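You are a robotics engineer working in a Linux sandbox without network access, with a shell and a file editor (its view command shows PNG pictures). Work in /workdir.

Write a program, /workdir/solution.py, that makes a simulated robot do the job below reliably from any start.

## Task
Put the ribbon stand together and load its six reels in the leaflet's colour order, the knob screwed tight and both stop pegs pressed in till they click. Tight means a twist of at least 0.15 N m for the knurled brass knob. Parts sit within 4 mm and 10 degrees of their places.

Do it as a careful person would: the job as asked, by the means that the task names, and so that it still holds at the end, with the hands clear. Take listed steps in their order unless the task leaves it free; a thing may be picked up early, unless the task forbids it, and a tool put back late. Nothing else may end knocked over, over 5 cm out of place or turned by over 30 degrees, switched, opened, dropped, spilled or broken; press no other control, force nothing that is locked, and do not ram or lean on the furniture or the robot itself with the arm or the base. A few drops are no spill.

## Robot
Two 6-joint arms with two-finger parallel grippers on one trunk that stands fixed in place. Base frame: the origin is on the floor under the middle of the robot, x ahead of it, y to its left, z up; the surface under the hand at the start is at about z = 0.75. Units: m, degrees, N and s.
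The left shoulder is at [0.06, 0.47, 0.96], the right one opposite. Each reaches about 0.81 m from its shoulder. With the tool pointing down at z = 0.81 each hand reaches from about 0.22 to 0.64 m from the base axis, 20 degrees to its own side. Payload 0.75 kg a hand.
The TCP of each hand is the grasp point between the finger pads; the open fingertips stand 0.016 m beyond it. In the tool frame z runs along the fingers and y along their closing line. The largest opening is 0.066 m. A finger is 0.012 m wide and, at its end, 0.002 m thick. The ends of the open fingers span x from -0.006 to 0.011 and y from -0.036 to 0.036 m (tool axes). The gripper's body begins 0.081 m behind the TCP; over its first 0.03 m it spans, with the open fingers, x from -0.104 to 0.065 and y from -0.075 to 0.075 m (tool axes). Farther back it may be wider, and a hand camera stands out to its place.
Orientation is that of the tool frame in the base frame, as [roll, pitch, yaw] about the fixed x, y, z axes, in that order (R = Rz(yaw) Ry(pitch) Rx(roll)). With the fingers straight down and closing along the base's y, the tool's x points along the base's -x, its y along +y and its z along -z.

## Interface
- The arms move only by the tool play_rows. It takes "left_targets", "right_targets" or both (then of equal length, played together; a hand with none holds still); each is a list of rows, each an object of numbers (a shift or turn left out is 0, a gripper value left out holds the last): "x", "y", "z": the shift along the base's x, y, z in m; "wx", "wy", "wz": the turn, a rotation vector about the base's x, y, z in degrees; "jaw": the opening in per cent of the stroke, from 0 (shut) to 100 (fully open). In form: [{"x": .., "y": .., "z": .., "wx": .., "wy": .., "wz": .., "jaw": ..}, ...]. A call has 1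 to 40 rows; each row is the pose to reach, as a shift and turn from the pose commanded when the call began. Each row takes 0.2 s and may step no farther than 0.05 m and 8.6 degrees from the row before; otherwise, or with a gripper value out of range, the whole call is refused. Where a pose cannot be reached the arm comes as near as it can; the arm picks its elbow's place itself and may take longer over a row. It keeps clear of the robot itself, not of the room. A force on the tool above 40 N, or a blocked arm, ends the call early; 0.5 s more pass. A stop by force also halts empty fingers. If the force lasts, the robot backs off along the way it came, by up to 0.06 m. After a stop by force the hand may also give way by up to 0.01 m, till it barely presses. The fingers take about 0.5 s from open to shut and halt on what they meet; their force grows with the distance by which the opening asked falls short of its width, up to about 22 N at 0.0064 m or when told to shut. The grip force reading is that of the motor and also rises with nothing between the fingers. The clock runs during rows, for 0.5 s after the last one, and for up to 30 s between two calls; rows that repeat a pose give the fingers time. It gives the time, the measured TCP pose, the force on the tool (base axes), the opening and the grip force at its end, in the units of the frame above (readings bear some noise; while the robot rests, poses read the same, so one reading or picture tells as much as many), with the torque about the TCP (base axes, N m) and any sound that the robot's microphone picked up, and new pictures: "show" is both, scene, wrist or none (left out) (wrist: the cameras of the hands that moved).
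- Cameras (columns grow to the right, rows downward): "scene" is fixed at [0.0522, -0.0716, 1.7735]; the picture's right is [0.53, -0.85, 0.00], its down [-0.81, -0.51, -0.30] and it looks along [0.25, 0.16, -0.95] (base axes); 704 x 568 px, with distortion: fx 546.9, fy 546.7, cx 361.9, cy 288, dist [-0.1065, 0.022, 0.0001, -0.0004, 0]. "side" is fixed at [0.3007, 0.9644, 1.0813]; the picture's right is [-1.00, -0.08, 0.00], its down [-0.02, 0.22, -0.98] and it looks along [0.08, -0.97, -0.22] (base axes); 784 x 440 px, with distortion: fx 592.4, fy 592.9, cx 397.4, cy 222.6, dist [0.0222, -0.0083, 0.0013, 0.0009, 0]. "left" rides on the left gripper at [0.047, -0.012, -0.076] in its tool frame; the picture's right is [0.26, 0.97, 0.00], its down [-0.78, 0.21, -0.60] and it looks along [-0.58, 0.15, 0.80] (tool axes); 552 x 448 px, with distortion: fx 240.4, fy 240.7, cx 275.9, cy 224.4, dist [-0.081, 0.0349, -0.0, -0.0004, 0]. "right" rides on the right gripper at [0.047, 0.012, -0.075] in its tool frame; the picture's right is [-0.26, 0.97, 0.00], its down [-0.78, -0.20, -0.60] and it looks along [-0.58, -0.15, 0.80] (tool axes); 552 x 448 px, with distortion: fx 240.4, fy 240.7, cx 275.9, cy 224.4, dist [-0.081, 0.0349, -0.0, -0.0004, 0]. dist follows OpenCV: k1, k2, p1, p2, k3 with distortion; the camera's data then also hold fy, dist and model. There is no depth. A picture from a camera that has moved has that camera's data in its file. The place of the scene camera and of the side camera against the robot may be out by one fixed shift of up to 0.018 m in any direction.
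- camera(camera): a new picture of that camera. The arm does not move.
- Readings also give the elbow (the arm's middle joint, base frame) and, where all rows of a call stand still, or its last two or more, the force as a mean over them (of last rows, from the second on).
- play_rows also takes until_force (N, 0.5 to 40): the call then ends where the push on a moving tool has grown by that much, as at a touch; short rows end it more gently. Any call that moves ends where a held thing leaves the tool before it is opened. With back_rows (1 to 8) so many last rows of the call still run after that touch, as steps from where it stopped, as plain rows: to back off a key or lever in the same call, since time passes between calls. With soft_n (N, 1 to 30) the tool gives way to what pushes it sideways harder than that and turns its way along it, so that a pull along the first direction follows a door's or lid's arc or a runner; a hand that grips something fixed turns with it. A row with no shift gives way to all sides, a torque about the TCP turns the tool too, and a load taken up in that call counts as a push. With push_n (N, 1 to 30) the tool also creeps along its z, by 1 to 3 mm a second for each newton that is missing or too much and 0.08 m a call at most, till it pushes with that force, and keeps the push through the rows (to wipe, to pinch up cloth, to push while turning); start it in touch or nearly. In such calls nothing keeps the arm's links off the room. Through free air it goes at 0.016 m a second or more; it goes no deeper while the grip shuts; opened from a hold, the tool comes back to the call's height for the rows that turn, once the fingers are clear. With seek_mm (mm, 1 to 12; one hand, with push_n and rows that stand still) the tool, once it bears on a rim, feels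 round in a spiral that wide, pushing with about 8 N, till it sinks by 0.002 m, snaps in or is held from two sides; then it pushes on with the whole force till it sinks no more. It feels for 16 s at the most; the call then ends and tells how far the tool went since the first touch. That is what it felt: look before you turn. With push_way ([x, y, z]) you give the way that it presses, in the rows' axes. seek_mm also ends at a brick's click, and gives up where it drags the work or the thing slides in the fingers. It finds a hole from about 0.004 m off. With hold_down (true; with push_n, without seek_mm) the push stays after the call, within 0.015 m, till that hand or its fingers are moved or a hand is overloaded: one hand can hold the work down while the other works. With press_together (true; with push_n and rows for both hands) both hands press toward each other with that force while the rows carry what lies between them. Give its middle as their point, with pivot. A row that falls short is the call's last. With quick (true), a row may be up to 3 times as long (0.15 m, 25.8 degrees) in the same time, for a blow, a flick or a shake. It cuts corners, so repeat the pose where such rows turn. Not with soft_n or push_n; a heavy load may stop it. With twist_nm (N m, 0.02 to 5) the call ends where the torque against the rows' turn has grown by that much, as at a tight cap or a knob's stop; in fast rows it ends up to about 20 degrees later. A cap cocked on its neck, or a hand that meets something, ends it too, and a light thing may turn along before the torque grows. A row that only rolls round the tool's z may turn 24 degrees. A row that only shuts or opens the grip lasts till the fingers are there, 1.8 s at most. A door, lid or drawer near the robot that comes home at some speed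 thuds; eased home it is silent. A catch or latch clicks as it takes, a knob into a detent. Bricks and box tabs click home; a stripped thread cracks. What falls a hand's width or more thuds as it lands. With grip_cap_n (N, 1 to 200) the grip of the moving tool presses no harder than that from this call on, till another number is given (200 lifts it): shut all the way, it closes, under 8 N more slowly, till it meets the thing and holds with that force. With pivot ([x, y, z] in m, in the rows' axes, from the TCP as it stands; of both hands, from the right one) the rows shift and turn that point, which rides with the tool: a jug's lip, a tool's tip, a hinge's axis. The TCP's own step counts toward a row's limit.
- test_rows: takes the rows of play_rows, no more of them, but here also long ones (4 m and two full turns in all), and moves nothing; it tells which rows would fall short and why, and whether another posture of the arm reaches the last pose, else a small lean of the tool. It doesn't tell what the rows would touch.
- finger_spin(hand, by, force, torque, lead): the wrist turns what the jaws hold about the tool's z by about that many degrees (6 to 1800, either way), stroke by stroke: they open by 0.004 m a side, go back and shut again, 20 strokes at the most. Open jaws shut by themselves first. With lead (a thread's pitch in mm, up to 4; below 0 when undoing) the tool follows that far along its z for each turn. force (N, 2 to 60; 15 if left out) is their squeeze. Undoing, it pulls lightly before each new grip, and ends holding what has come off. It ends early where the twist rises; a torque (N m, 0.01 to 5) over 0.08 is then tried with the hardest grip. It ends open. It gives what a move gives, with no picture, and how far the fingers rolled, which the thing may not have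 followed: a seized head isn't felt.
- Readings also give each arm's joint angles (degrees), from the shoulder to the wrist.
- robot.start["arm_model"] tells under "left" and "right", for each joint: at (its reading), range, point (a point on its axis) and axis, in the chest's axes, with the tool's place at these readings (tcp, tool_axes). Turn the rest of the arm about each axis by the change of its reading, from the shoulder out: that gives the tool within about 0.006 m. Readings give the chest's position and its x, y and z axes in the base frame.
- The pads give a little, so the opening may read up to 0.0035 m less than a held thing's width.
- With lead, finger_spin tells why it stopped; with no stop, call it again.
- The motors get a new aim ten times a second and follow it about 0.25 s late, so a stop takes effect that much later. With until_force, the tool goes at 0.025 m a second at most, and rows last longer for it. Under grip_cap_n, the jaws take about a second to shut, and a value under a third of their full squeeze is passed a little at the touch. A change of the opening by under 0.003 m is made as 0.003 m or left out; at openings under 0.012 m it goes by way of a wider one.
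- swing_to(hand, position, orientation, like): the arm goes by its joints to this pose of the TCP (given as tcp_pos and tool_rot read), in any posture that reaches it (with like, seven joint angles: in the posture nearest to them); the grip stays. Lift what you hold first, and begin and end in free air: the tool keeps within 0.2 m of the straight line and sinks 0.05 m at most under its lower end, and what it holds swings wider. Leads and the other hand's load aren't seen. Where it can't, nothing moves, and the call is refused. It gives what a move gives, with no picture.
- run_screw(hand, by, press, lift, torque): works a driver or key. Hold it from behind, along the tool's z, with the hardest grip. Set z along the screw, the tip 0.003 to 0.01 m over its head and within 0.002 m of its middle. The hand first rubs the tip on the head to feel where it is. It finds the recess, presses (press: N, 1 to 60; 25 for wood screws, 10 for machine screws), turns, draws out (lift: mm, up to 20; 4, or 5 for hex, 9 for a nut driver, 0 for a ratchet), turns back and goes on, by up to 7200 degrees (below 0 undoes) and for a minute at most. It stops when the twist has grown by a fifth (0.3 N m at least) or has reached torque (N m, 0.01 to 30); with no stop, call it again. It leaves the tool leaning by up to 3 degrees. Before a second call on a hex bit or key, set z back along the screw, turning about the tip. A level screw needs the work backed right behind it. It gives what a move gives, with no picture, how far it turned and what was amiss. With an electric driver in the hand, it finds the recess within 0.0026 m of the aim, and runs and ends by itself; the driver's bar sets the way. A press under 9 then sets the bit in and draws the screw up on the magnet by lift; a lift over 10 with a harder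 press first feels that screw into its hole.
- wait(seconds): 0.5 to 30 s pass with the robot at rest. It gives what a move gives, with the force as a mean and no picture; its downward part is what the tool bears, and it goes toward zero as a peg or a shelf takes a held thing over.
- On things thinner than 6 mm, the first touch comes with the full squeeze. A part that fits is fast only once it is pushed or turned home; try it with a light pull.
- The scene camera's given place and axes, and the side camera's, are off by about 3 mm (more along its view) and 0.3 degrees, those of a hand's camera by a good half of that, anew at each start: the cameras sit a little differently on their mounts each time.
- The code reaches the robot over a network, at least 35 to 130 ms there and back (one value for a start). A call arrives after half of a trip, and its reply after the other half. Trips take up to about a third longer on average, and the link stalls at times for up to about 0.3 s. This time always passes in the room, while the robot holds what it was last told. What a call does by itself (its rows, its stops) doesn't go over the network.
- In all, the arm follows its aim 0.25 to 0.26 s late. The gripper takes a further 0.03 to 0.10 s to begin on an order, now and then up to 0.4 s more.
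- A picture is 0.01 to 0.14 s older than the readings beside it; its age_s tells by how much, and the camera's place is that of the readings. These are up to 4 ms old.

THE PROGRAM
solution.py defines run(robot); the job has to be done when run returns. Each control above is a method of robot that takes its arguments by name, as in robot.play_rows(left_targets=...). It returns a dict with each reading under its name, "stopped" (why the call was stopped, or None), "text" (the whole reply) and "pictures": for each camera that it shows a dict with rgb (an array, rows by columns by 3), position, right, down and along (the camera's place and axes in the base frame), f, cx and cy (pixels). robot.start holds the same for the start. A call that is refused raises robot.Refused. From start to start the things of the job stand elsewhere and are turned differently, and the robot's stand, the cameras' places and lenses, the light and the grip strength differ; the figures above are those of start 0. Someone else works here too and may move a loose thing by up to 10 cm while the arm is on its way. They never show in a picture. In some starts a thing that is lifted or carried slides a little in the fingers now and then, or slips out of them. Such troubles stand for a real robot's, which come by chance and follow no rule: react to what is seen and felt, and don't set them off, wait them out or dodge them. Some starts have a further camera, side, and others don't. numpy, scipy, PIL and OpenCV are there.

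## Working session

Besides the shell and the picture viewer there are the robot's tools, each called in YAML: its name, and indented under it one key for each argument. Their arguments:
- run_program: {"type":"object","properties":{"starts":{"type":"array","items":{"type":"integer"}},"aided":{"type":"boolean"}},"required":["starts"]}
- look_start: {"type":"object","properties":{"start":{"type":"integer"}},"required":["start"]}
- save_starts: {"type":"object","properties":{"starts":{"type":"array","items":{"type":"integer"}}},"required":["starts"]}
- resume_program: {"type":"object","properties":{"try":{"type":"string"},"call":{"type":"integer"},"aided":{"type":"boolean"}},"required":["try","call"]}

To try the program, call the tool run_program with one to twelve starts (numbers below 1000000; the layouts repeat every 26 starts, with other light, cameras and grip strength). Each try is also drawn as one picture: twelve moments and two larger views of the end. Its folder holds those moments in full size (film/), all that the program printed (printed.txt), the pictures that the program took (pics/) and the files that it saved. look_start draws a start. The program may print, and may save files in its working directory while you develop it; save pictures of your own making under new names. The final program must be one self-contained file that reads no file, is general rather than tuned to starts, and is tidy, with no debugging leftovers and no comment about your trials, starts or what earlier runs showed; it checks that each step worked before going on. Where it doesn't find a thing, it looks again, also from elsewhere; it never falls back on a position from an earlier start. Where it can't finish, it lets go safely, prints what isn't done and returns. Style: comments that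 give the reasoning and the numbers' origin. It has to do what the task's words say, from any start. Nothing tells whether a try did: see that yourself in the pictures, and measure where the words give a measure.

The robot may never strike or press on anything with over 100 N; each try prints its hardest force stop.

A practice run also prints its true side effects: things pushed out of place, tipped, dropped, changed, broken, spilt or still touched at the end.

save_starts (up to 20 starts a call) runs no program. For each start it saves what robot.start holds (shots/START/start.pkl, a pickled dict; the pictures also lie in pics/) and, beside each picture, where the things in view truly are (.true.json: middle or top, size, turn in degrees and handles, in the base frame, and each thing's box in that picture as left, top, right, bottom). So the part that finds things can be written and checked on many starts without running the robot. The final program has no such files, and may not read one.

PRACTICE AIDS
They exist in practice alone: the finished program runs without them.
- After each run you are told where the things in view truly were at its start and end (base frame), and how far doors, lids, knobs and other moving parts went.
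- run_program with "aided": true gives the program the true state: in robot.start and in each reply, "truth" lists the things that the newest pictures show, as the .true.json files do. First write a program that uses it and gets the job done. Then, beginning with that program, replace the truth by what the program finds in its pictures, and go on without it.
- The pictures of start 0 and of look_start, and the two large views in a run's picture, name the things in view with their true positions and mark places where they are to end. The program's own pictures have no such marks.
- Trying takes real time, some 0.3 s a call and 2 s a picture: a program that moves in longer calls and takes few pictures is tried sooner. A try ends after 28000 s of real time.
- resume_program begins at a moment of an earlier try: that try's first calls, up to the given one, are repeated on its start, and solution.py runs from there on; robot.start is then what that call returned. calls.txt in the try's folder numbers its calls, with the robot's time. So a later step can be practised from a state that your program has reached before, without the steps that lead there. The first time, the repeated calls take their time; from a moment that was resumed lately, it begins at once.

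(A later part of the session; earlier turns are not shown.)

```bash
cd /workdir; cat src/c_parts.py; grep -n "def ribbon_place" -A32 src/d_find.py; cat dev/t_end.py
```

```text
# ---------------------------------------------------------------------------
# The kit's parts and the robot's fingers, as measured in close pictures.
# ---------------------------------------------------------------------------
TABLE = 0.75
PLATE_TOP = 0.023   # the plate stands on 3 mm feet
SEAT = 0.115        # top of the post, above the table
STUD_TOP = 0.141
HUB_HEIGHT, HUB_WIDTH = 0.016, 0.020
BAR_AXIS = SEAT + HUB_HEIGHT / 2
BAR_END, PEG_HOLE, ROD_RADIUS = 0.113, 0.104, 0.006
REEL_PLACES = (0.028, 0.0545, 0.081)    # from the bar's middle, to scale off the leaflet's view from above
REEL_RADIUS, REEL_WIDTH, BORE_RADIUS = 0.027, 0.024, 0.0065
KNOB_RADIUS, KNOB_HEIGHT = 0.0113, 0.017
PEG_RADIUS, PEG_HEAD, PEG_PIN = 0.0065, 0.0157, 0.0104
PEG_TIP = vec(0, 0, -PEG_HEAD / 2 - PEG_PIN)


def stand_shape():
    """Origin under the post on the table, x along the plate, the label toward -y."""
    shape = Shape()
    shape.box((-0.0996, -0.0495, 0.0035), (0.0996, 0.0495, PLATE_TOP), "walnut")
    shape.box((-0.0119, -0.0169, PLATE_TOP), (0.0119, 0.0169, SEAT), "walnut")
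    shape.box((-0.0119, -0.0169, SEAT), (0.0119, -0.011, SEAT + 0.006), "walnut")
    shape.box((-0.0119, 0.011, SEAT), (0.0119, 0.0169, SEAT + 0.006), "walnut")
    shape.patch((0, -0.035, PLATE_TOP), (0.0405, 0, 0), (0, 0.0072, 0), UP, -LIGHTER)
    shape.patch((0, -0.0495, 0.013), (0.0405, 0, 0), (0, 0, 0.007), vec(0, -1, 0), -LIGHTER)
    return shape.rod(2, (0, 0, SEAT), STUD_TOP - SEAT, 0.0028, "steel", rims=(1,))


def bar_shape():
    """Origin in the middle of the hub, x along the bar, z along its holes."""
    shape = Shape().box((-0.013, -HUB_WIDTH / 2, -HUB_HEIGHT / 2), (0.013, HUB_WIDTH / 2, HUB_HEIGHT / 2), "beech")
    for end in (-1, 1):
        # Each arm ends in a 3 mm chamfer; a thinner stub stands for it.
        shape.rod(0, (0.013 if end > 0 else -0.110, 0, 0), 0.097, ROD_RADIUS, "beech", rims=())
        shape.rod(0, (0.110 if end > 0 else -BAR_END, 0, 0), 0.003, 0.0037, "beech", rims=(int(end > 0),), sides=False)
        shape.ring((end * PEG_HOLE, 0, ROD_RADIUS - 0.0001), 2, 1, 0.0018, LIGHTER)
    shape.ring((0, 0, HUB_HEIGHT / 2), 2, 1, 0.0032, LIGHTER)
    return shape


def reel_shape():
    """Origin in the middle, z along the bore. Each white flange bears a ring in the ribbon's colour."""
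    shape = Shape().rod(2, (0, 0, -REEL_WIDTH / 2), REEL_WIDTH, REEL_RADIUS, "card", rims=(), sides=False)
    rings = ((REEL_RADIUS, ANY_STEP), (0.02275, LIGHTER), (0.013, -LIGHTER), (BORE_RADIUS, LIGHTER))
    for face, (radius, step) in product((-1, 1), rings):
        shape.ring((0, 0, face * REEL_WIDTH / 2), 2, face, radius, step)
    return shape


def knob_shape():
    """Origin in the middle, the closed end toward +z."""
    return Shape(0.0012).rod(2, (0, 0, -KNOB_HEIGHT / 2), KNOB_HEIGHT, KNOB_RADIUS, "brass", rounded=0.0003)


def peg_shape():
    """Origin in the middle of the head, the pin toward -z."""
    shape = Shape(0.001).rod(2, (0, 0, -PEG_HEAD / 2), PEG_HEAD, PEG_RADIUS, "walnut", rounded=0.0003)
    return shape.rod(2, PEG_TIP, PEG_PIN, 0.00185, "steel", rims=(0,), rounded=0.0002)


def block_shape():
    """The kit's spare block with two holes, which stays where it is. Origin in the middle."""
    shape = Shape().box((-0.04, -0.015, -0.008), (0.04, 0.015, 0.008), "beech")
    for end in (-1, 1):
        shape.ring((end * 0.025, 0, 0.008), 2, 1, 0.0018, LIGHTER)
    return shape


# One finger as two convex pieces: x, distance outward of half the opening, z (tool axes).
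# The inner faces toe in by 5 degrees, so the grip lies near the tips, 4 mm off the tool's z axis.
FINGER_BLADE = np.array([(-0.0004, 0, 0.016), (0.0094, 0, 0.016), (-0.0004, 0.002, 0.016), (0.0094, 0.002, 0.016),
                         (-0.024, 0.006, -0.053), (0.0215, 0.005, -0.036), (-0.024, 0.024, -0.053),
                         (0.0215, 0.021, -0.036), (0.0165, 0.012, -0.015)])
FINGER_ROOT = np.array([(x, y, z) for y in (0.006, 0.024) for x, z in (
    (0.021, -0.036), (0.029, -0.044), (0.032, -0.054), (0.029, -0.062), (-0.020, -0.080), (-0.024, -0.053))])


def on_finger(points, sign, width):
    return np.asarray(points) * (1, sign, 1) + (0, sign * width / 2, 0)


def finger_outline(width):
    """The fingers' straight edges that a hand camera sees dark against the table."""
    shape = Shape(0.001)
    for sign in (-1, 1):
        back, front, heel, outer, shin = on_finger(
            [(-0.0004, 0, 0.016), (0.0094, 0, 0.016), (-0.0164, 0.0041, -0.030),
             (0.0088, 0.0018, 0.0135), (0.0165, 0.0114, -0.015)], sign, width)
        face = vec(0.5, -0.4 * sign, -0.7)
        shape.line(back + 0.05 * (heel - back), heel, face, vec(-1, -sign, 0), LIGHTER)
        shape.line(back + 0.1 * (front - back), back + 0.9 * (front - back), face, UP, LIGHTER)
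        shape.line(outer + (0.0012, 0, 0), shin, face, vec(1, 0, 0), LIGHTER)
    return shape


def finger_mask(picture, mount, width):
    """The pixels that the fingers cover, with 3 px to spare."""
    mask = np.zeros(picture.hidden.shape, np.uint8)
    for sign in (-1, 1):
        for piece in (FINGER_BLADE, FINGER_ROOT):
            corners = apply(inv(mount), on_finger(piece, sign, width))
            share = np.linspace(0, 1, 5)[:, None, None, None]
            points = (share * corners[:, None] + (1 - share) * corners[None]).reshape(-1, 3)
            hull = cv2.convexHull(np.rint(picture.project(points[points[:, 2] > 0.004])).astype(np.int32))
            cv2.fillConvexPoly(mask, hull, 1)
    return cv2.dilate(mask, cv2.getStructuringElement(cv2.MORPH_ELLIPSE, (7, 7))) > 0


# ---------------------------------------------------------------------------
# How each kind of part lies on the table, and how it may be taken from there.
# ---------------------------------------------------------------------------
# Colours as log(R/G), log(B/G) and log brightness, each less the table's. Brass may glint.
TONES = dict(purple=[(0.29, 0.75, -0.5)], blue=[(-0.38, 0.55, -0.25)], green=[(-0.42, -0.34, -0.35)],
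             yellow=[(0.08, -0.6, 0.15)], pink=[(0.27, 0.1, 0.1)], red=[(1.03, 0.09, -0.6)],
             walnut=[(0.34, -0.22, -0.6)], beech=[(0.25, -0.36, -0.09)],
             brass=[(0.29, -1.04, -0.5), (0.1, -0.6, 0.3), (0.05, -0.15, 0.55)])
RIBBONS = ("purple", "blue", "green", "yellow", "pink", "red")
ALL_ROUND = tuple(range(0, 360, 15))
LYING = frame((-1, 0, 0), UP)       # a round part on its side, its -z end toward +x


class Hold(namedtuple("Hold", "part cost final opening", defaults=(0.0, False, None))):
    """`part` is the part's pose in tool axes. Only a `final` hold suits the way onto the stand, or the roll."""

    def near(self, part):
        distance, angle = gap(self.part, part)
        return distance < 0.005 and angle < 8.0


def tool_turn(direction, tilt=0.0, lean=0.0):
    """The fingers down, then tilted toward `direction` (camera low) and leant across it."""
    return rot_z(direction) @ rot_x(lean) @ rot_y(-tilt) @ np.diag([-1.0, 1.0, -1.0])


class Rest:
    """One way to lie on the table, at yaw 0.

    From above it shows as a `blob` (length, width, height), `holed` in the middle or not. A search
    tries `turns` of the blob's yaw; `spins` are the yaws at which the part is the same as before.
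    """

    def __init__(self, turn, height, blob, turns=(0,), spins=(0,), holed=False):
        self.pose, self.blob, self.turns, self.spins, self.holed = pose(turn, (0, 0, height)), blob, turns, spins, holed
        self.holds, self.roll = [], []

    def at(self, x, y, yaw):
        return pose(rot_z(yaw), np.stack(np.broadcast_arrays(x, y, TABLE), -1)) @ self.pose

    def taken(self, directions, tilts, lowest, final=False, cost=0.0, leans=(0,), across=0.004, points=((0, 0, 0),),
              opening=None):
        """Add holds, the earlier tilts preferred, whose fingertips stay `lowest` above the table.

        One of the part's `points` lies at tool x = `across`, at most 8 mm into the fingers.
        """
        for direction, (rank, tilt), lean, point in product(directions, enumerate(tilts), leans, apply(self.pose, points)):
            R = tool_turn(direction, tilt, lean)
            dip = min((FINGER_BLADE[:2, 0] - across) * R[2, 0])
            depth = max(0.008, FINGER_BLADE[0, 2] + (point[2] + dip - lowest) / R[2, 2])
            tool = pose(R, point - R @ (across, 0, depth))
            self.holds.append(Hold(inv(tool) @ self.pose, cost + 0.15 * rank, final, opening))
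        return self

    def rolls(self, rot_about, next_height):
        """Set the poses (own axes) through which a part that lies wrongly is turned about a level axis.

        It goes 5 mm clear of the table, and is set down 17 degrees past the point where it tips onto its next face.
        """
        height = self.pose[2, 3]
        stroke = math.degrees(math.atan2(next_height, height)) + 17
        for angle, up in ((0, 0.005), (stroke / 2, 0.005), (stroke, 0.005), (stroke, -0.001)):
            level = heading(angle) @ (height, next_height, 0)
            self.roll.append(inv(self.pose) @ pose(rot_about(angle) @ self.pose[:3, :3], (level + up) * UP))
        return self


# `widths` are the openings that a good grip reads, `opening` is the one to approach with,
# and `share` is the least share of its edges that a picture must show to count.
Kind = namedtuple("Kind", "shape rests widths opening share", defaults=([None], None, None, 0.4))

# The camera or its bracket meets the table at tilts past 48 and -42 degrees.
STAND = Kind(stand_shape(), [
    Rest(None, 0.0, (0.2, 0.1, PLATE_TOP), turns=(0, 180))
    .taken((90, -90), (45, 30, 60, 72, -45, -60, -72, 80), 0, points=[0.095 * UP])
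    .taken((0, 180), (45, 30, 60, 72, -45, -60, -72, 80), 0, points=[0.095 * UP], cost=0.3)
    .taken((90, -90), (72, 60, -72), 0, points=[0.065 * UP], cost=1.0)], (0.020, 0.036), 0.06, 0.35)

# The fingertips must stay above the post's cheeks, which reach 6 mm up the hub. Where the hub is
# hemmed in, the bar is drawn out by an arm; the round arms also let the hand roll it off its side.
BAR_BLOB, BAR_ARMS = (0.226, 0.012, 0.012), np.outer((0.03, -0.03, 0.06, -0.06, 0.1, -0.1), (1, 0, 0))
BAR = Kind(bar_shape(), [
    Rest(None, HUB_HEIGHT / 2, BAR_BLOB, spins=(0, 180), holed=True)
    .taken((0,), (0, 12, -12, 24, -24, 36, -36), 0.0075, True)
    .taken((0,), (0, 12, -12, 24, -24), 0.005, cost=0.5, leans=(14, -14))
    .taken((0,), (0, 24, -24), 0.0058, cost=4.0, leans=(0, 28, -28), points=BAR_ARMS, opening=0.02),
    Rest(rot_x(-90), HUB_WIDTH / 2, BAR_BLOB).rolls(rot_x, HUB_HEIGHT / 2)
    .taken((0,), (0, 20, -20), 0.0065, True, leans=(-22,), points=BAR_ARMS[:2], opening=0.022)
    .taken((180,), (0, 20, -20), 0.0065, True, leans=(22,), points=BAR_ARMS[:2], opening=0.022)
    .taken((0, 180), (0, 24, -24), 0.007, cost=1.0, leans=(0, 28, -28), points=BAR_ARMS, opening=0.022)],
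    (0.008, 0.024), 0.032, 0.4)

# The knob is screwed by rolling the wrist, so it is taken upright, the fingertips well above the hub.
# If it has fallen on its head, two quarter turns about the closing line set it right.
KNOB_BLOB = (0.02, 0.02, 0.014)
KNOB = Kind(knob_shape(), [
    Rest(None, KNOB_HEIGHT / 2, KNOB_BLOB, spins=ALL_ROUND)
    .taken((0,), (0,), 0.006, True)
    .taken((0,), (0, 15, 30, -15, 42, -30), 0.003),
    Rest(rot_y(-90), KNOB_RADIUS, KNOB_BLOB, turns=tuple(range(0, 180, 30))).rolls(rot_y, KNOB_HEIGHT / 2)
    .taken((0,), (32, 42, 22), 0.005, True).taken((180,), (-22, -12, -32), 0.005, True)
    .taken((0, 180), (0, 20, -20, 40), 0.005).taken((90, -90), (0, -20, 20), 0.005, cost=1.0),
    Rest(rot_y(180), KNOB_HEIGHT / 2, KNOB_BLOB, spins=ALL_ROUND, holed=True).rolls(rot_y, KNOB_RADIUS)
    .taken((0,), (38, 44), 0.0025, True).taken((180,), (-30, -24), 0.0025, True)
    .taken((0,), (0, 15, 30, -15, 42, -30), 0.003)], (0.0145, 0.024), 0.042, 0.45)

# Reels and pegs go on with the tool turned by a right angle and the camera on top. The more
# they were tilted when taken, the higher the arm then stays above the table.
REEL = Kind(reel_shape(), [
    Rest(None, REEL_WIDTH / 2, (0.042, 0.042, REEL_WIDTH), spins=ALL_ROUND)
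    .taken((0,), (28, 20, 36), 0.0028, True)
    .taken((0,), (0, -20, 43, -34), 0.0028, cost=0.2)], (0.049, 0.056), 0.066, 0.5)

# A peg that lies along something is taken end to end, or a little askew, and laid elsewhere.
PEG = Kind(peg_shape(), [
    Rest(LYING, PEG_RADIUS, (0.014, 0.014, 0.008), turns=tuple(range(0, 360, 30)))
    .taken((0,), (20, 28, 12, 36), 0.0024, True, across=0.0045)
    .taken((0, 180), (20, 0, 32, -20, 43, -34), 0.0024, cost=0.2, across=0.0045)
    .taken((25, -25, 155, -155), (20, 32, 43), 0.0024, cost=3.0, across=0.0045)
    .taken((90, -90), (0, -20, 20, -34, 34), 0.0024, cost=2.5, across=0.0045, points=[-PEG_PIN / 2 * UP], opening=0.038)],
    (0.009, 0.027), 0.028, 0.4)

# The room that the stand takes once it is loaded.
LOADED = Kind(stand_shape().rod(0, (-BAR_END, 0, BAR_AXIS), 2 * BAR_END, REEL_RADIUS, "card"))

BLOCK = Kind(block_shape(), [Rest(None, 0.008, (0.08, 0.03, 0.016), spins=(0, 180))])


class Thing:
    """One part: where it is, and what carries it (nothing, an arm or another part)."""

    def __init__(self, name, kind, colour=None, place=None):
        self.name, self.kind, self.shape, self.colour = name, kind, kind.shape, colour
        self.rest, self.carrier, self.local = kind.rests[0], None, place
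        self.missing = False
        self.fallen = False     # it has slipped out of the fingers, so it may lie on the stand's plate
        self.askew = False      # it may have turned in the fingers, and has to be taken anew
        self.firm = False       # it has its final place on the stand, and that has been measured

    @property
    def known(self):
        return self.local is not None and not self.missing

    @property
    def pose(self):
        return self.local if self.carrier is None else self.carrier.pose @ self.local

    def put(self, T, carrier=None):
        self.carrier, self.local = carrier, T if carrier is None else inv(carrier.pose) @ T

    def lose(self):
        self.carrier, self.local, self.missing, self.fallen, self.firm = None, self.pose, True, True, False

    def rides(self, carrier):
        return self.carrier is carrier or (isinstance(self.carrier, Thing) and self.carrier.rides(carrier))

    def levelled(self, T, pivot=(0, 0, 0)):
        """T turned about its own point `pivot` till it lies as the part rests."""
        return turned(T, turn_onto(T[:3, :3] @ self.rest.pose[2, :3], UP), pivot)

    def yaw(self):
        return float(bearing(self.pose[:3, :3] @ self.rest.pose[0, :3]))


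155:def ribbon_place(picture, bar, reel):
156-    """How far along a bar at this pose the picture shows a reel's ribbon, good to 0.6 mm from the scene camera."""
157-    eye = apply(inv(bar), picture.place[:3, 3])
158-    x, turn = np.meshgrid(reel.local[0, 3] + np.linspace(-0.02, 0.02, 81), bearing(eye[1:]) + np.linspace(-40, 40, 15))
159-    points = np.stack([x, REEL_RADIUS * np.cos(np.radians(turn)), REEL_RADIUS * np.sin(np.radians(turn))], -1)
160-    tone = tones(picture.sample(picture.soft, picture.project(apply(inv(picture.place) @ bar, points))), picture.table)
161-    own = np.median(tone[:, 32:49], axis=1, keepdims=True)
162-    if max(RIBBONS, key=lambda colour: likeness(own, colour).mean()) != reel.colour:
163-        return None
164-    # The satin shines in streaks along the bar, so each streak is held against its own middle.
165-    like = np.exp(-0.5 * ((tone - own)[..., :2] ** 2).sum(-1) / (0.3 * np.hypot(own[..., 0], own[..., 1]) + 0.02) ** 2).mean(0)
166-    weights = like * (np.abs(x[0] - x[0, np.convolve(like - 0.5, np.ones(41), "same").argmax()]) < REEL_WIDTH / 2)
167-    return weights @ x[0] / weights.sum()
168-
169-
170-def search(picture, thing, others, rests, region, rough=False, level=0.0):
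171-    """The best fit of a part that lies `level` above a region of the cells; or None.
172-
173-    It must be clear of the others, unless the camera's place is `rough`.
174-    """
175-    best = None
176-    for rest in rests:
177-        length, width, height = rest.blob + level * UP
178-        colours, shown = top_view(picture, height)
179-        tone = tones(colours, picture.table)
180-        allowed = shown & region & ~covered(picture, [other for other in others if not (rough or other.rides(thing))], height)
181-        like = likeness(tone, thing.colour) * shown
182-        for x, y, yaw, score in blobs(like, greyness(tone), length, width, allowed, 3):
183-            guesses = shifted(rest.at(x, y, yaw + np.array(rest.turns)), level * UP)
184-            fit = fit_thing(picture, thing, guesses, ROUGH if rough else ON_TABLE, 0.012, others, tries=2)
185-            fit.rest, fit.merit = rest, fit.share * math.sqrt(score)
186-            if fit.share > thing.kind.share and (best is None or fit.merit > best.merit):
187-                best = fit
import os; os.chdir('/workdir/dev'); import sys,re; sys.path.insert(0,'.')
from show import *
np.set_printoptions(precision=1,suppress=True,linewidth=200)
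cases=[]
for f in sorted(sum([glob.glob(f'/workdir/runs/{r}_start*/log.txt') for r in ('042','043','045','053','054')],[])):
    run=f.split('/')[3]; F=None; k=0
    for l in open(f):
        if 'travel' in l: k=0
        if 'sight stop peg' in l and 'TRUE' in l:
            v=[np.array(x.split(),float) for x in re.findall(r'\[([^\]]*)\]',l)]; t=[x for x in v[3:] if x[2]>138]; no=int(l.split()[0]); k+=1
            if not t: continue
            F=F or fits(run); rs={r['name']:r for r in F if r['no']==no}
            if 'stand' in rs and 'stop peg' in rs: cases.append((run,no,k,rs['stand'],rs['stop peg'],(t[0]+(0,0,5.2))/1000))
def bar_fit(P,r,S,guesses,spread,reach):
    others=[(i,S@inv(r['own'])@W if rides else W) for i,W,rides in r['others'] if i>=0]
    B=[W for i,W in others if i==7][0]; bod=[(KINDS[i].shape,W) for i,W in others if i!=7]+[(STAND.shape,S)]
    fs=[fit_part(P,BAR.shape,shifted(B,g*B[:3,0]),spread,reach,bodies=bod,axes=B[:3,:3]) for g in guesses]
    return B,max(fs,key=lambda f:f.amount)
sp=vec(0.1,0.1,0.3,0.0015,0.0015,0.001)
V=dict(old=((0,),sp,0),g3=((0,-.004,.004),sp,0),g5=((0,-.003,.003,-.006,.006),sp,0),r6=((0,),sp*(1,1,1,2,1,1),0.006))
if __name__=='__main__':
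  for name,(g,s,re_) in V.items():
   for off in (0,0.004,-0.004):
    E={1:[],2:[]}
    for run,no,k,r,pg,t in cases:
        P=picture(run,r); S=shifted(r['pose'],off*r['pose'][:3,0]*np.sign(t[0])); B,f=bar_fit(P,r,S,g,s,re_); pt=vec(np.sign(t[0])*PEG_HOLE,0,0)
        if f.share>0.4: S=shifted(S,apply(f.pose,pt)-apply(B,pt))
        e=(apply(inv(S),pg['pose'][:3,3])-t)*1000*(np.sign(t[0]),1,1); E[min(k,2)].append(e)
    print(name,off,*[f"| {len(e)} med {np.median(e,0)} sd {np.std(e,0)} big {(np.abs(np.array(e)[:,0]-0.5)>2.5).sum()}" for e in E.values()],flush=True)
```

```bash
cd /workdir; cat dev/t_insp3.py 2>/dev/null | head -70; ls dev; cat dev/show.py; cat exp/debug.py; tail -40 runs/055_start251/log.txt | cut -c1-220
```

```text
a_e3.py
a_e3b.py
a_e4.py
a_tmp.py
an_grp.py
an_k.py
an_knob.py
an_lift.py
an_lift2.py
an_lift3.py
an_pegraw.py
an_reel.py
an_stand.py
an_stiff.py
an_z.py
build.sh
c_fing.py
c_parts.py
c_stand.py
crops.py
data.py
dbg1.py
dbg2.py
dry.py
dry_slide.py
dry_state.py
ed.py
ends.sh
holes.py
layouts.py
lg.sh
lib.py
lq.sh
mont.py
peglog.sh
pegsight.py
prep.py
shots.py
show.py
slips.py
st.sh
sub.py
t_c.py
t_cal.py
t_end.py
t_f.py
t_f2.py
t_hole.py
t_insp.py
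t_insp2.py
t_kin.py
t_leaf.py
t_leaf2.py
t_m.py
t_m2.py
t_p.py
t_scene.py
t_stand.py
t_tone.py
t_top.py
from lib import *
KINDS=[STAND]+[REEL]*6+[BAR,BLOCK,KNOB,PEG,PEG]
def fits(run):
    f=open(f'/workdir/runs/{run}/ov/fits.pkl','rb'); out=[]
    while True:
        try: r=pickle.load(f)
        except Exception: break
        out.append(dict(zip('no who name idx raw place hidden guesses spread reach axes pose others own'.split(),r)))
    return out
def picture(run,r):
    rgb=cv2.imread(f'/workdir/runs/{run}/ov/{r["no"]:04d}.png')[:,:,::-1]; P=Picture({**r['raw'],'rgb':rgb}); P.place=r['place']
    P.hidden=np.unpackbits(r['hidden'])[:P.hidden.size].reshape(P.hidden.shape)>0; return P
def bodies(r,T=None):
    T=r['pose'] if T is None else T
    return [(KINDS[i].shape,T@inv(r['own'])@W if rides else W) for i,W,rides in r['others'] if i>=0 and rides<2]
def draw(run,no,zoom=2,box=None,F=None):
    rs=[r for r in (F or fits(run)) if r['no']==no]; P=picture(run,rs[0])
    im=cv2.resize(P.rgb.astype(np.uint8)[:,:,::-1],None,fx=zoom,fy=zoom,interpolation=cv2.INTER_CUBIC); allp=[]
    for k,r in enumerate(rs):
        P=picture(run,r); ic=inv(P.place)
        firm=[(KINDS[i].shape,inv(r['own'])@W) for i,W,rides in r['others'] if rides==2]
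        S=Group([(KINDS[r['idx']].shape,np.eye(4))]+firm) if firm else KINDS[r['idx']].shape
        _,px,n,st,w=visible_edges(P,S,ic@r['pose'],[(s,ic@W) for s,W in bodies(r)]); allp.append(px)
        for p in px: cv2.circle(im,tuple(map(int,np.rint((p+0.5)*zoom-0.5))),1 if zoom>2.5 else 0,[(0,255,0),(255,255,0),(255,0,255),(0,255,255)][k%4],-1)
    if box=='auto':
        p=np.vstack(allp); box=[*np.maximum(p.min(0)-15,0),*(p.max(0)+15)] if len(p) else None
    if box is not None: b=(np.array(box)*zoom).astype(int); im=im[b[1]:b[3],b[0]:b[2]]
    return im
if __name__=='__main__':
    # show.py zoom cols box run:no,no ...
    zoom=float(sys.argv[1]); box=None if sys.argv[3]=='-' else 'auto' if sys.argv[3]=='auto' else eval(sys.argv[3]); ims=[]; tags=[]
    for a in sys.argv[4:]:
        run,nos=a.split(':'); run=glob.glob('/workdir/runs/'+run.replace('_','_start'))[0].split('/')[-1]; F=fits(run)
        for no in nos.split(','): ims.append(draw(run,int(no),zoom,box,F)); tags.append(f'{run[9:]}:{no}')
    mont(ims,int(sys.argv[2]),'/workdir/v/a.png',1.0,tags)


# ======================= development only: logging, overlays, resume =======================
import pickle, os, sys, time, traceback
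np.set_printoptions(precision=1, suppress=True, linewidth=200)
class D:
    n = 0; t = 0.0; k = 0; truth = []; job = None; pics = {}; log = None; last = None
def log(*a):
    D.log.write(f"{D.n:4d} {D.t:6.1f} " + " ".join(str(x) for x in a) + "\n"); D.log.flush()
_print = print
def print(*a):
    _print(f"[{D.n}]", *a); log("!!!", *a)
def true_of(name):
    key = {"stand": "stand base", "knob": "knurled", "spare block": "peg block"}.get(name, name.replace(" reel", " ribbon reel"))
    return [t for t in D.truth if key in t["name"] and "yaw" in t]
def true_rel(name):
    s = true_of("stand"); out = []
    for t in true_of(name):
        if name == "stand" or not s: out.append(f"{t['centre']} y{t['yaw']:.0f} t{t['tilt']}")
        else:
            S = pose(rot_z(s[0]["yaw"]), (*s[0]["centre"][:2], TABLE)); out.append(f"{apply(inv(S), t['centre'])*1000} y{wrap(t['yaw']-s[0]['yaw']):.0f} t{t['tilt']}")
    return " ".join(out)
_call = Cell.call
def call(self, control, **kw):
    try: r = _call(self, control, **kw)
    except Refusal as e:
        log("REFUSED", str(e)[:200]); raise
    D.n += 1; D.t = r.get("t", D.t); D.last = r if "left_ft_force" in r else D.last
    if r.get("pictures") and r.get("truth"): D.truth = r["truth"]
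    extra = [l[:160] for l in r["text"].split("\n") if not l.startswith(("t:", "left_", "right_", "chest", "stops so far", "left joints", "right joints", "taken", "truth"))]
    if extra and control != "camera": log("  >>", control, extra)
    return r
Cell.call = call
_pic_init = Picture.__init__
def pic_init(self, data):
    _pic_init(self, data); self.no = D.n; self.raw = {k: v for k, v in data.items() if k != "rgb"}
Picture.__init__ = pic_init
_fit_thing = fit_thing
def fit_thing(picture, thing, guesses, spread, reach, others, axes=np.eye(3), tries=3):
    fit = _fit_thing(picture, thing, guesses, spread, reach, others, axes, tries)
    who = sys._getframe(1).f_code.co_name
    if who not in ("search", "landmarks", "survey") or (who == "survey" and fit.share < 0.6):
        G = guesses[0]
        log(f"    fit {who} {thing.name} pic {picture.no} share {fit.share:.2f} n {fit.amount:.0f} off", (fit.pose - G)[:3, 3] * 1000, rotvec(fit.pose[:3, :3] @ G[:3, :3].T))
        pickle.dump((picture.no, who, thing.name, D.job.cell.parts.index(thing), picture.raw, picture.place, np.packbits(picture.hidden), list(guesses), spread, reach, axes, fit.pose,
                     [(D.job.cell.parts.index(o) if o in D.job.cell.parts else -1, o.pose, o.rides(thing) * (1 + o.firm)) for o in others], thing.pose), D.fits)
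        D.fits.flush()
        if picture.no not in D.pics:
            D.pics[picture.no] = 1; cv2.imwrite(f"ov/{picture.no:04d}.png", picture.rgb.astype(np.uint8)[:, :, ::-1])
    return fit
def wrap_method(cls, name, before=None, after=None):
    old = getattr(cls, name)
    def new(self, *a, **k):
        if before: before(self, *a, **k)
        n = D.n; r = old(self, *a, **k)
        if after: after(self, r, D.n - n, *a, **k)
        return r
    setattr(cls, name, new)
def desc(g):
    T = g.site @ inv(g.hold.part); return f"{g.arm.hand} tilt {angle_between(T[:3,2],-UP):.0f} cost {g.cost:.1f} at {g.site[:3,3]*1000} final {g.hold.final}"
def rel(cell, part): 
    r = inv(cell.stand.pose) @ part.pose; return f"{r[:3,3]*1000} z{r[:3,2]*57.3} x{r[:3,0]*57.3}"
def force(a): return np.array(D.last.get(a.hand + "_ft_force", [0, 0, 0]))
wrap_method(Arm, "settle", after=lambda s, r, n, T, tip=GRIP, *a, **k: log("  settle", r, n, (apply(s.pose, tip) - apply(T, tip)) * 1000, f"{gap(s.pose,T)[1]:.1f}", "q", s.q))
wrap_method(Arm, "roll", after=lambda s, r, n, *a, **k: log("  roll", f"q6 {s.q[5]:.0f} lag {s.aim[5]-s.q[5]:.1f} tq", s.torque[2], "F", force(s), "w", s.width, s.pose[:3, 3] * 1000))
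wrap_method(Arm, "travel", after=lambda s, r, n, goal, *a, **k: log("  travel", s.hand, n, "miss", (s.pose - s.tool(goal))[:3, 3] * 1000, "q", s.q))
wrap_method(Arm, "set_jaw", after=lambda s, r, n, *a, **k: log("  jaw", a, s.width))
def played(s, r, n, *a, **k):
    if k.get("push_way"):
        p = D.job.cell.held(s); log("  push", k["push_n"], s.pose[:3, 3] * 1000, "F", force(s), "tip", apply(inv(D.job.cell.bar.pose) @ p.pose, PEG_TIP) * 1000 - (0, 0, 6) if p else "")
    if k.get("twist_nm"): log("  wind", k.get("push_n"), f"q6 {s.q[5]:.0f} tq", s.torque[2], "F", force(s), "w", s.width, apply(s.pose, KNOB_HOLD[:3, 3]) * 1000, f"h {D.job.cell.knob.local[2,3]*1000:.1f}")
wrap_method(Arm, "play", after=played)
def regripped(s, r, n, a):
    t = true_of("stand"); log("  regrip", f"stand {s.cell.stand.pose[:3,3]*1000} {s.cell.stand.yaw():.1f}", "knob in tool", (inv(a.pose) @ s.cell.knob.pose)[:3, 3] * 1000, "TRUE", true_rel("knob"), true_rel("stand"))
wrap_method(Job, "regrip", after=regripped)
wrap_method(Handler, "pick", before=lambda s, p, g: log("PICK", p.name, desc(g)),
            after=lambda s, r, n, p, g: log("  held", p.name, g.arm.width, (p.local - g.hold.part)[:3, 3] * 1000, rotvec(p.local[:3, :3] @ g.hold.part[:3, :3].T)))
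wrap_method(Handler, "roll_over", before=lambda s, p, g: log("ROLL", p.name, p.kind.rests.index(p.rest), desc(g)))
wrap_method(Cell, "check_rest", before=lambda c, pic, p, fit: log("    rest", p.kind.rests.index(p.rest), "TRUE", true_rel(p.name)))
wrap_method(Handler, "slide_stand", before=lambda s, g, site: log("SLIDE", desc(g), "steps", len(site), "to", site[-1, :3, 3] * 1000, f"{bearing(site[-1,:3,0]):.0f} from {s.cell.stand.yaw():.0f}"),
            after=lambda s, r, n, g, site: log("  slid", s.cell.stand.pose[:3, 3] * 1000, f"{s.cell.stand.yaw():.0f}"))
wrap_method(Handler, "put_down", before=lambda s, a, site: log("PUT", s.cell.held(a).name, site[:3, 3] * 1000, f"{bearing(site[:3,0]):.0f}"))
def sighted(s, r, n, a, *x):
    p = s.cell.held(a)
    if p: log("  sight", p.name, rel(s.cell, p), "TRUE", true_rel(p.name))
wrap_method(Job, "sight", after=lambda s, r, n, a, *x: sys._getframe(2).f_code.co_name != "sight_end" and sighted(s, r, n, a))
wrap_method(Job, "sight_end", after=sighted)
wrap_method(Job, "seen_on_stand", after=lambda s, r, n, pic, p, *a: log("  on stand", p.name, r[:3, 3] * 1000, f"yaw {bearing(r[:3,0]):.1f}", "TRUE", true_rel(p.name)))
def tip_at(s, tip):
    if s.cell.knob.firm: return (apply(inv(s.cell.bar.pose) @ s.pose, tip) * 1000 - (0, 0, 6))
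    return apply(inv(s.cell.stand.pose) @ s.pose, tip) * 1000 - (0, 0, 141)
def true_peg(s):
    if not (D.truth and D.peg_truth): return ""
    D.truth = s.cell.robot.camera(camera=s.hand)["truth"]; D.n += 1
    return "TRUE " + true_rel("stop peg") + " bar " + true_rel("cross bar")
D.peg_truth = False
wrap_method(Arm, "feel", after=lambda s, r, n, T, tip, d, *w: log("  felt", r, tip_at(s, tip), "F", force(s), true_peg(s)))
wrap_method(Arm, "press", after=lambda s, r, n, tip, f, q=None: log("  pressed", f, tip_at(s, tip), "F", force(s), "tq", s.torque[2], f"w {s.width*1000:.1f}", s.cell.clicks))
wrap_method(Job, "press_home", after=lambda s, r, n, a, *x: log("  home", r, true_peg(a)))
def surveyed(c, r, n, *a):
    bad = []
    for p in c.parts:
        ts = true_of(p.name)
        if p.carrier is None and not p.known: bad.append(p.name + " unknown")
        elif p.carrier is None and ts:
            d = min(norm((p.pose[:3, 3] - t["centre"])[:2]) for t in ts)
            if d > 0.012: bad.append(f"{p.name} off {d*1000:.0f}")
    log("survey", bad)
wrap_method(Cell, "survey", after=surveyed)
wrap_method(Cell, "find", after=lambda c, r, n, pic, p: log("    find", p.name, r, p.pose[:3, 3] * 1000 if r else "", p.kind.rests.index(p.rest), "pic", pic.no))
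wrap_method(Cell, "calibrate", after=lambda c, r, n: log("calibrated", [a.offset for a in c.arms], [(a.mount - a.given_mount)[:3, 3] * 1000 for a in c.arms], c.order))
def dump(job, steps):
    c = job.cell; who = lambda t: None if t.carrier is None else t.carrier.hand if isinstance(t.carrier, Arm) else c.parts.index(t.carrier)
    pickle.dump(dict(arms=[{k: getattr(a, k) for k in ("offset", "table", "bias", "aim", "given_mount", "mount", "way_out", "q", "width")} for a in c.arms],
                     parts=[(t.local, who(t), t.kind.rests.index(t.rest), t.missing, t.firm) for t in c.parts], leaflet=c.leaflet.local,
                     cell={k: getattr(c, k) for k in ("order", "scene_error")}, maps=(c.bare.astype(np.float16), c.clutter.astype(np.float16)), left=len(steps)), open(f"ov/state_{D.n:04d}.pkl", "wb"))
def restore(job, st):
    c = job.cell
    for a, d in zip(c.arms, st["arms"]): a.__dict__.update(d)
    for t, (local, who, rest, missing, *firm) in zip(c.parts, st["parts"]):
        t.local, t.rest, t.missing, t.firm = local, t.kind.rests[rest], missing, any(firm)
        t.carrier = None if who is None else c.arms[list(SIDE).index(who)] if isinstance(who, str) else c.parts[who]
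    c.leaflet.local = st["leaflet"]; c.__dict__.update(st["cell"]); c.bare, c.clutter = (m.astype(float) for m in st["maps"])
wrap_method(Job, "do", before=lambda s, steps: (log("=== STEP", steps[0].name, f"cpu {time.process_time():.0f}"), dump(s, steps)))
_job_init = Job.__init__
def job_init(self, cell):
    _job_init(self, cell); D.job = self
Job.__init__ = job_init
_run = run
def run(robot):
    os.makedirs("ov", exist_ok=True); D.log = open("log.txt", "w"); D.fits = open("ov/fits.pkl", "wb"); D.truth = robot.start.get("truth", [])
    try:
        if robot.start.get("t", 1) == 0: return _run(robot)
        st = pickle.load(open("/workdir/v/state.pkl", "rb")); D.n = st["call"] + 3
        robot.start = robot.wait(seconds=0.5); robot.start["pictures"] = {h: robot.camera(camera=h)["pictures"][h] for h in SIDE}
        job = Job(Cell(robot)); restore(job, st); steps = job.steps()[-st["left"]:]
        for _ in range(st.get("count", 99)):
            if steps: job.attempt(steps[0].name, partial(job.do, steps), st.get("tries", 7)); steps.pop(0)
    except Exception:
        log(traceback.format_exc()); _print(traceback.format_exc()[-600:])
    finally:
        if robot.start.get("truth"):
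            D.truth = robot.camera(camera="scene")["truth"]
            with suppress(Exception):
                b = true_of("cross bar")[0]; B = pose(rot_z(true_of("stand")[0]["yaw"]), b["centre"]); B = pose(rot_z(b["yaw"] + 180 * (abs(wrap(b["yaw"] - bearing(B[:3, 0]))) > 90)), b["centre"])
                log("END", [round(apply(inv(B), true_of(c + " reel")[0]["centre"])[0] * 1000, 1) for c in D.job.cell.order], [apply(inv(B), p["centre"]) * 1000 for p in true_of("stop peg")], true_rel("knob"), true_rel("cross bar"))
        _print(f"calls {D.n} t {D.t:.0f} cpu {time.process_time():.0f}")
wrap_method(Job, "slide_reel", before=lambda s, r, x: print("slide", r.name, f"{x*1000:.1f}", vec(*[s.cell.reels[c].local[0, 3] * 1000 for c in s.cell.order])))
 888 1312.9     fit watch stand pic 888 share 0.66 n 273 off [-0.2  0.3  0.6] [0.6 0.  0. ]
 891 1317.3   settle True 3 [0.2 0.1 1.2] 0.3 q [ 42.4  30.9  78.8   1.4  70.4 -36.1]
 892 1318.8   jaw (0.0, 4) 0.0527
 895 1322.2   jaw (0.066,) 0.0657
 897 1329.0   travel right 1 miss [-1.6  0.2 -1.8] q [-20.  -15.2 100.5  -0.1  84.9   0. ]
 898 1329.0     fit measure_reels stand pic 898 share 0.80 n 281 off [0.8 3.4 3.7] [ 0.5 -0.2  0.2]
 898 1329.0 survey []
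 898 1329.0     fit measure_reels stand pic 898 share 0.79 n 276 off [0.8 3.4 3.8] [ 0.6 -0.2  0.2]
 898 1329.0 !!! slide green reel 4.1 [-83.7 -58.2 -32.1  24.5  54.5  79.4]
 899 1334.2   travel right 1 miss [-0.7  1.9  0.6] q [ 59.1  33.4  65.9 -23.3  74.3 -13.9]
 900 1334.2     fit watch stand pic 900 share 0.63 n 251 off [ 2.2  2.7 -1.4] [ 1.4 -0.1  1.1]
 903 1338.6   settle True 3 [-0.6  0.7  0.7] 0.0 q [ 55.7  38.7  69.2 -24.3  64.9 -14.2]
 904 1340.2   jaw (0.0, 4) 0.0527
 907 1343.7   jaw (0.066,) 0.0657
 909 1351.0   travel right 1 miss [-1.   0.5 -1.8] q [-20.  -15.2 100.5  -0.   84.8   0. ]
 910 1351.0     fit measure_reels stand pic 910 share 0.78 n 273 off [-1.2  3.5  3.4] [ 0.6 -0.2 -0.8]
 910 1351.0 survey []
 910 1351.0     fit measure_reels stand pic 910 share 0.80 n 280 off [-1.2  3.5  3.3] [ 0.6 -0.2 -0.8]
 910 1351.0 !!! slide blue reel 3.3 [-83.4 -57.8 -28.6  25.   55.   79.9]
 912 1357.2   travel right 2 miss [ 2.  -0.   0.7] q [ 59.3  39.   56.2 -22.6  77.8 -16.5]
 913 1357.2     fit watch stand pic 913 share 0.63 n 224 off [ 0.5  2.3 -1. ] [1.  0.1 0.1]
 918 1363.2   settle True 5 [ 0.7 -0.1 -0.1] 0.3 q [ 56.5  44.   59.6 -23.6  68.8 -15.4]
 919 1364.8   jaw (0.0, 4) 0.0524
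 922 1368.1   jaw (0.066,) 0.066
 925 1376.4   travel right 2 miss [-1.3  0.7  0.1] q [-19.8 -15.   99.9  -0.3  85.5   0.3]
 926 1376.4     fit measure_reels stand pic 926 share 0.79 n 278 off [-1.9  3.3  3.4] [ 0.6 -0.2 -0.9]
 926 1376.4 survey []
 926 1376.4     fit measure_reels stand pic 926 share 0.80 n 279 off [-1.9  3.3  3.3] [ 0.6 -0.2 -0.9]
 926 1376.4 !!! slide yellow reel 3.0 [-83.3 -54.  -28.6  25.   55.   79.9]
 927 1381.0   travel right 1 miss [1.5 0.4 2. ] q [ 43.7  32.8  61.8   1.3  85.4 -35.9]
 928 1381.0     fit watch stand pic 928 share 0.67 n 239 off [-2.4  1.9  1.4] [ 1.1  0.1 -1.3]
 931 1385.4   settle True 3 [0.3 0.4 1.1] 0.4 q [ 43.9  35.1  71.4   1.4  73.5 -34.3]
 932 1386.9   jaw (0.0, 4) 0.0527
 935 1390.2   jaw (0.066,) 0.0657
 937 1396.9   travel right 1 miss [-1.1  0.4 -0.1] q [-19.8 -15.4 100.5  -0.2  84.7   0.3]
 938 1396.9     fit measure_reels stand pic 938 share 0.79 n 274 off [0.2 3.8 4. ] [ 0.5 -0.2  0.3]
 938 1396.9 survey []
 938 1396.9     fit measure_reels stand pic 938 share 0.78 n 272 off [0.2 3.8 4.1] [ 0.5 -0.2  0.3]
 938 1396.9 !!! Done: the stand is together, loaded and pegged.
 938 1396.9 END [np.float64(-80.0), np.float64(-50.2), np.float64(-24.7), np.float64(31.8), np.float64(58.5), np.float64(83.0)] [array([103.6,   0.3,   8. ]), array([-103.6,   -0.3,    8. ])] [  0.   0. 139.] y-137 t0 [ 
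```

```bash
cd /workdir; grep -n "^def \|^class " src/b_fit.py src/d_find.py; grep -n "def fit_thing" -A22 src/d_find.py src/b_fit.py | cut -d- -f3- | head -40; grep -n "def fit_part" -A70 src/b_fit.py
```

```text
src/b_fit.py:4:class Picture:
src/b_fit.py:66:def colour_step(inside, outside):
src/b_fit.py:84:class Shape:
src/b_fit.py:238:class Group(Shape):
src/b_fit.py:266:def visible_edges(picture, shape, X, screens=()):
src/b_fit.py:293:def edge_profiles(picture, pixels, normal, step, offsets):
src/b_fit.py:303:def twist(X, delta):
src/b_fit.py:308:class Fit:
src/b_fit.py:315:def fit_shape(picture, shape, X, spread, reaches=(8, 5, 3, 2, 2), screens=(), prior=None):
src/b_fit.py:355:def slide_search(picture, shape, X, reach, screens=(), count=1):
src/d_find.py:14:def cell_of(points):
src/d_find.py:19:def top_view(picture, height):
src/d_find.py:28:def table_colour(pictures):
src/d_find.py:35:def tones(colours, table):
src/d_find.py:40:def likeness(tone, colour):
src/d_find.py:49:def greyness(tone):
src/d_find.py:54:def bare_cells(picture):
src/d_find.py:62:def table_top(picture):
src/d_find.py:72:def rectangle(length, width, yaw, size):
src/d_find.py:78:def blobs(like, ground, length, width, allowed, count):
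src/d_find.py:95:def covered(picture, things, height=0.0):
src/d_find.py:105:def fit_part(picture, shape, guess, spread, reach=0.0, bodies=(), axes=np.eye(3), tries=3):
src/d_find.py:125:def fit_thing(picture, thing, guesses, spread, reach, others, axes=np.eye(3), tries=3):
src/d_find.py:137:def colour_match(picture, thing, T):
src/d_find.py:147:def shows_hole(picture, middle):
src/d_find.py:155:def ribbon_place(picture, bar, reel):
src/d_find.py:170:def search(picture, thing, others, rests, region, rough=False, level=0.0):
src/d_find.py:197:def leaflet_shape():
src/d_find.py:207:def read_leaflet(picture):
src/d_find.py:125:def fit_thing(picture, thing, guesses, spread, reach, others, axes=np.eye(3), tries=3):
    """The best fit from several guesses. What it carries goes with each guess; what is `firm` there is fitted with it."""
    firm = [other for other in others if other.rides(thing) and other.firm]
    shape = thing.shape
    if firm:
        shape = Group([(part.shape, inv(thing.pose) @ part.pose) for part in (thing, *firm)])
    fits = [fit_part(picture, shape, guess, spread, reach, [
        (other.shape, guess @ inv(thing.pose) @ other.pose if other.rides(thing) else other.pose)
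        for other in others if other not in firm], axes, tries) for guess in guesses]
    return max(fits, key=lambda fit: fit.amount)


def colour_match(picture, thing, T):
    """How much of the part's blob has its colour if it lies at T."""
    length, width, height = thing.rest.blob
    spots = np.stack(np.meshgrid(np.linspace(-0.4, 0.4, 9) * length, np.linspace(-0.4, 0.4, 9) * width, [height]), -1)
    pixels = picture.project(apply(inv(picture.place) @ T @ inv(thing.rest.pose), spots[:, :, 0]))
    shown = picture.shows(pixels)
    like = likeness(tones(picture.sample(picture.soft, pixels), picture.table), thing.colour)
    return float(like[shown].mean()) if shown.any() else 0.0


def shows_hole(picture, middle):
```

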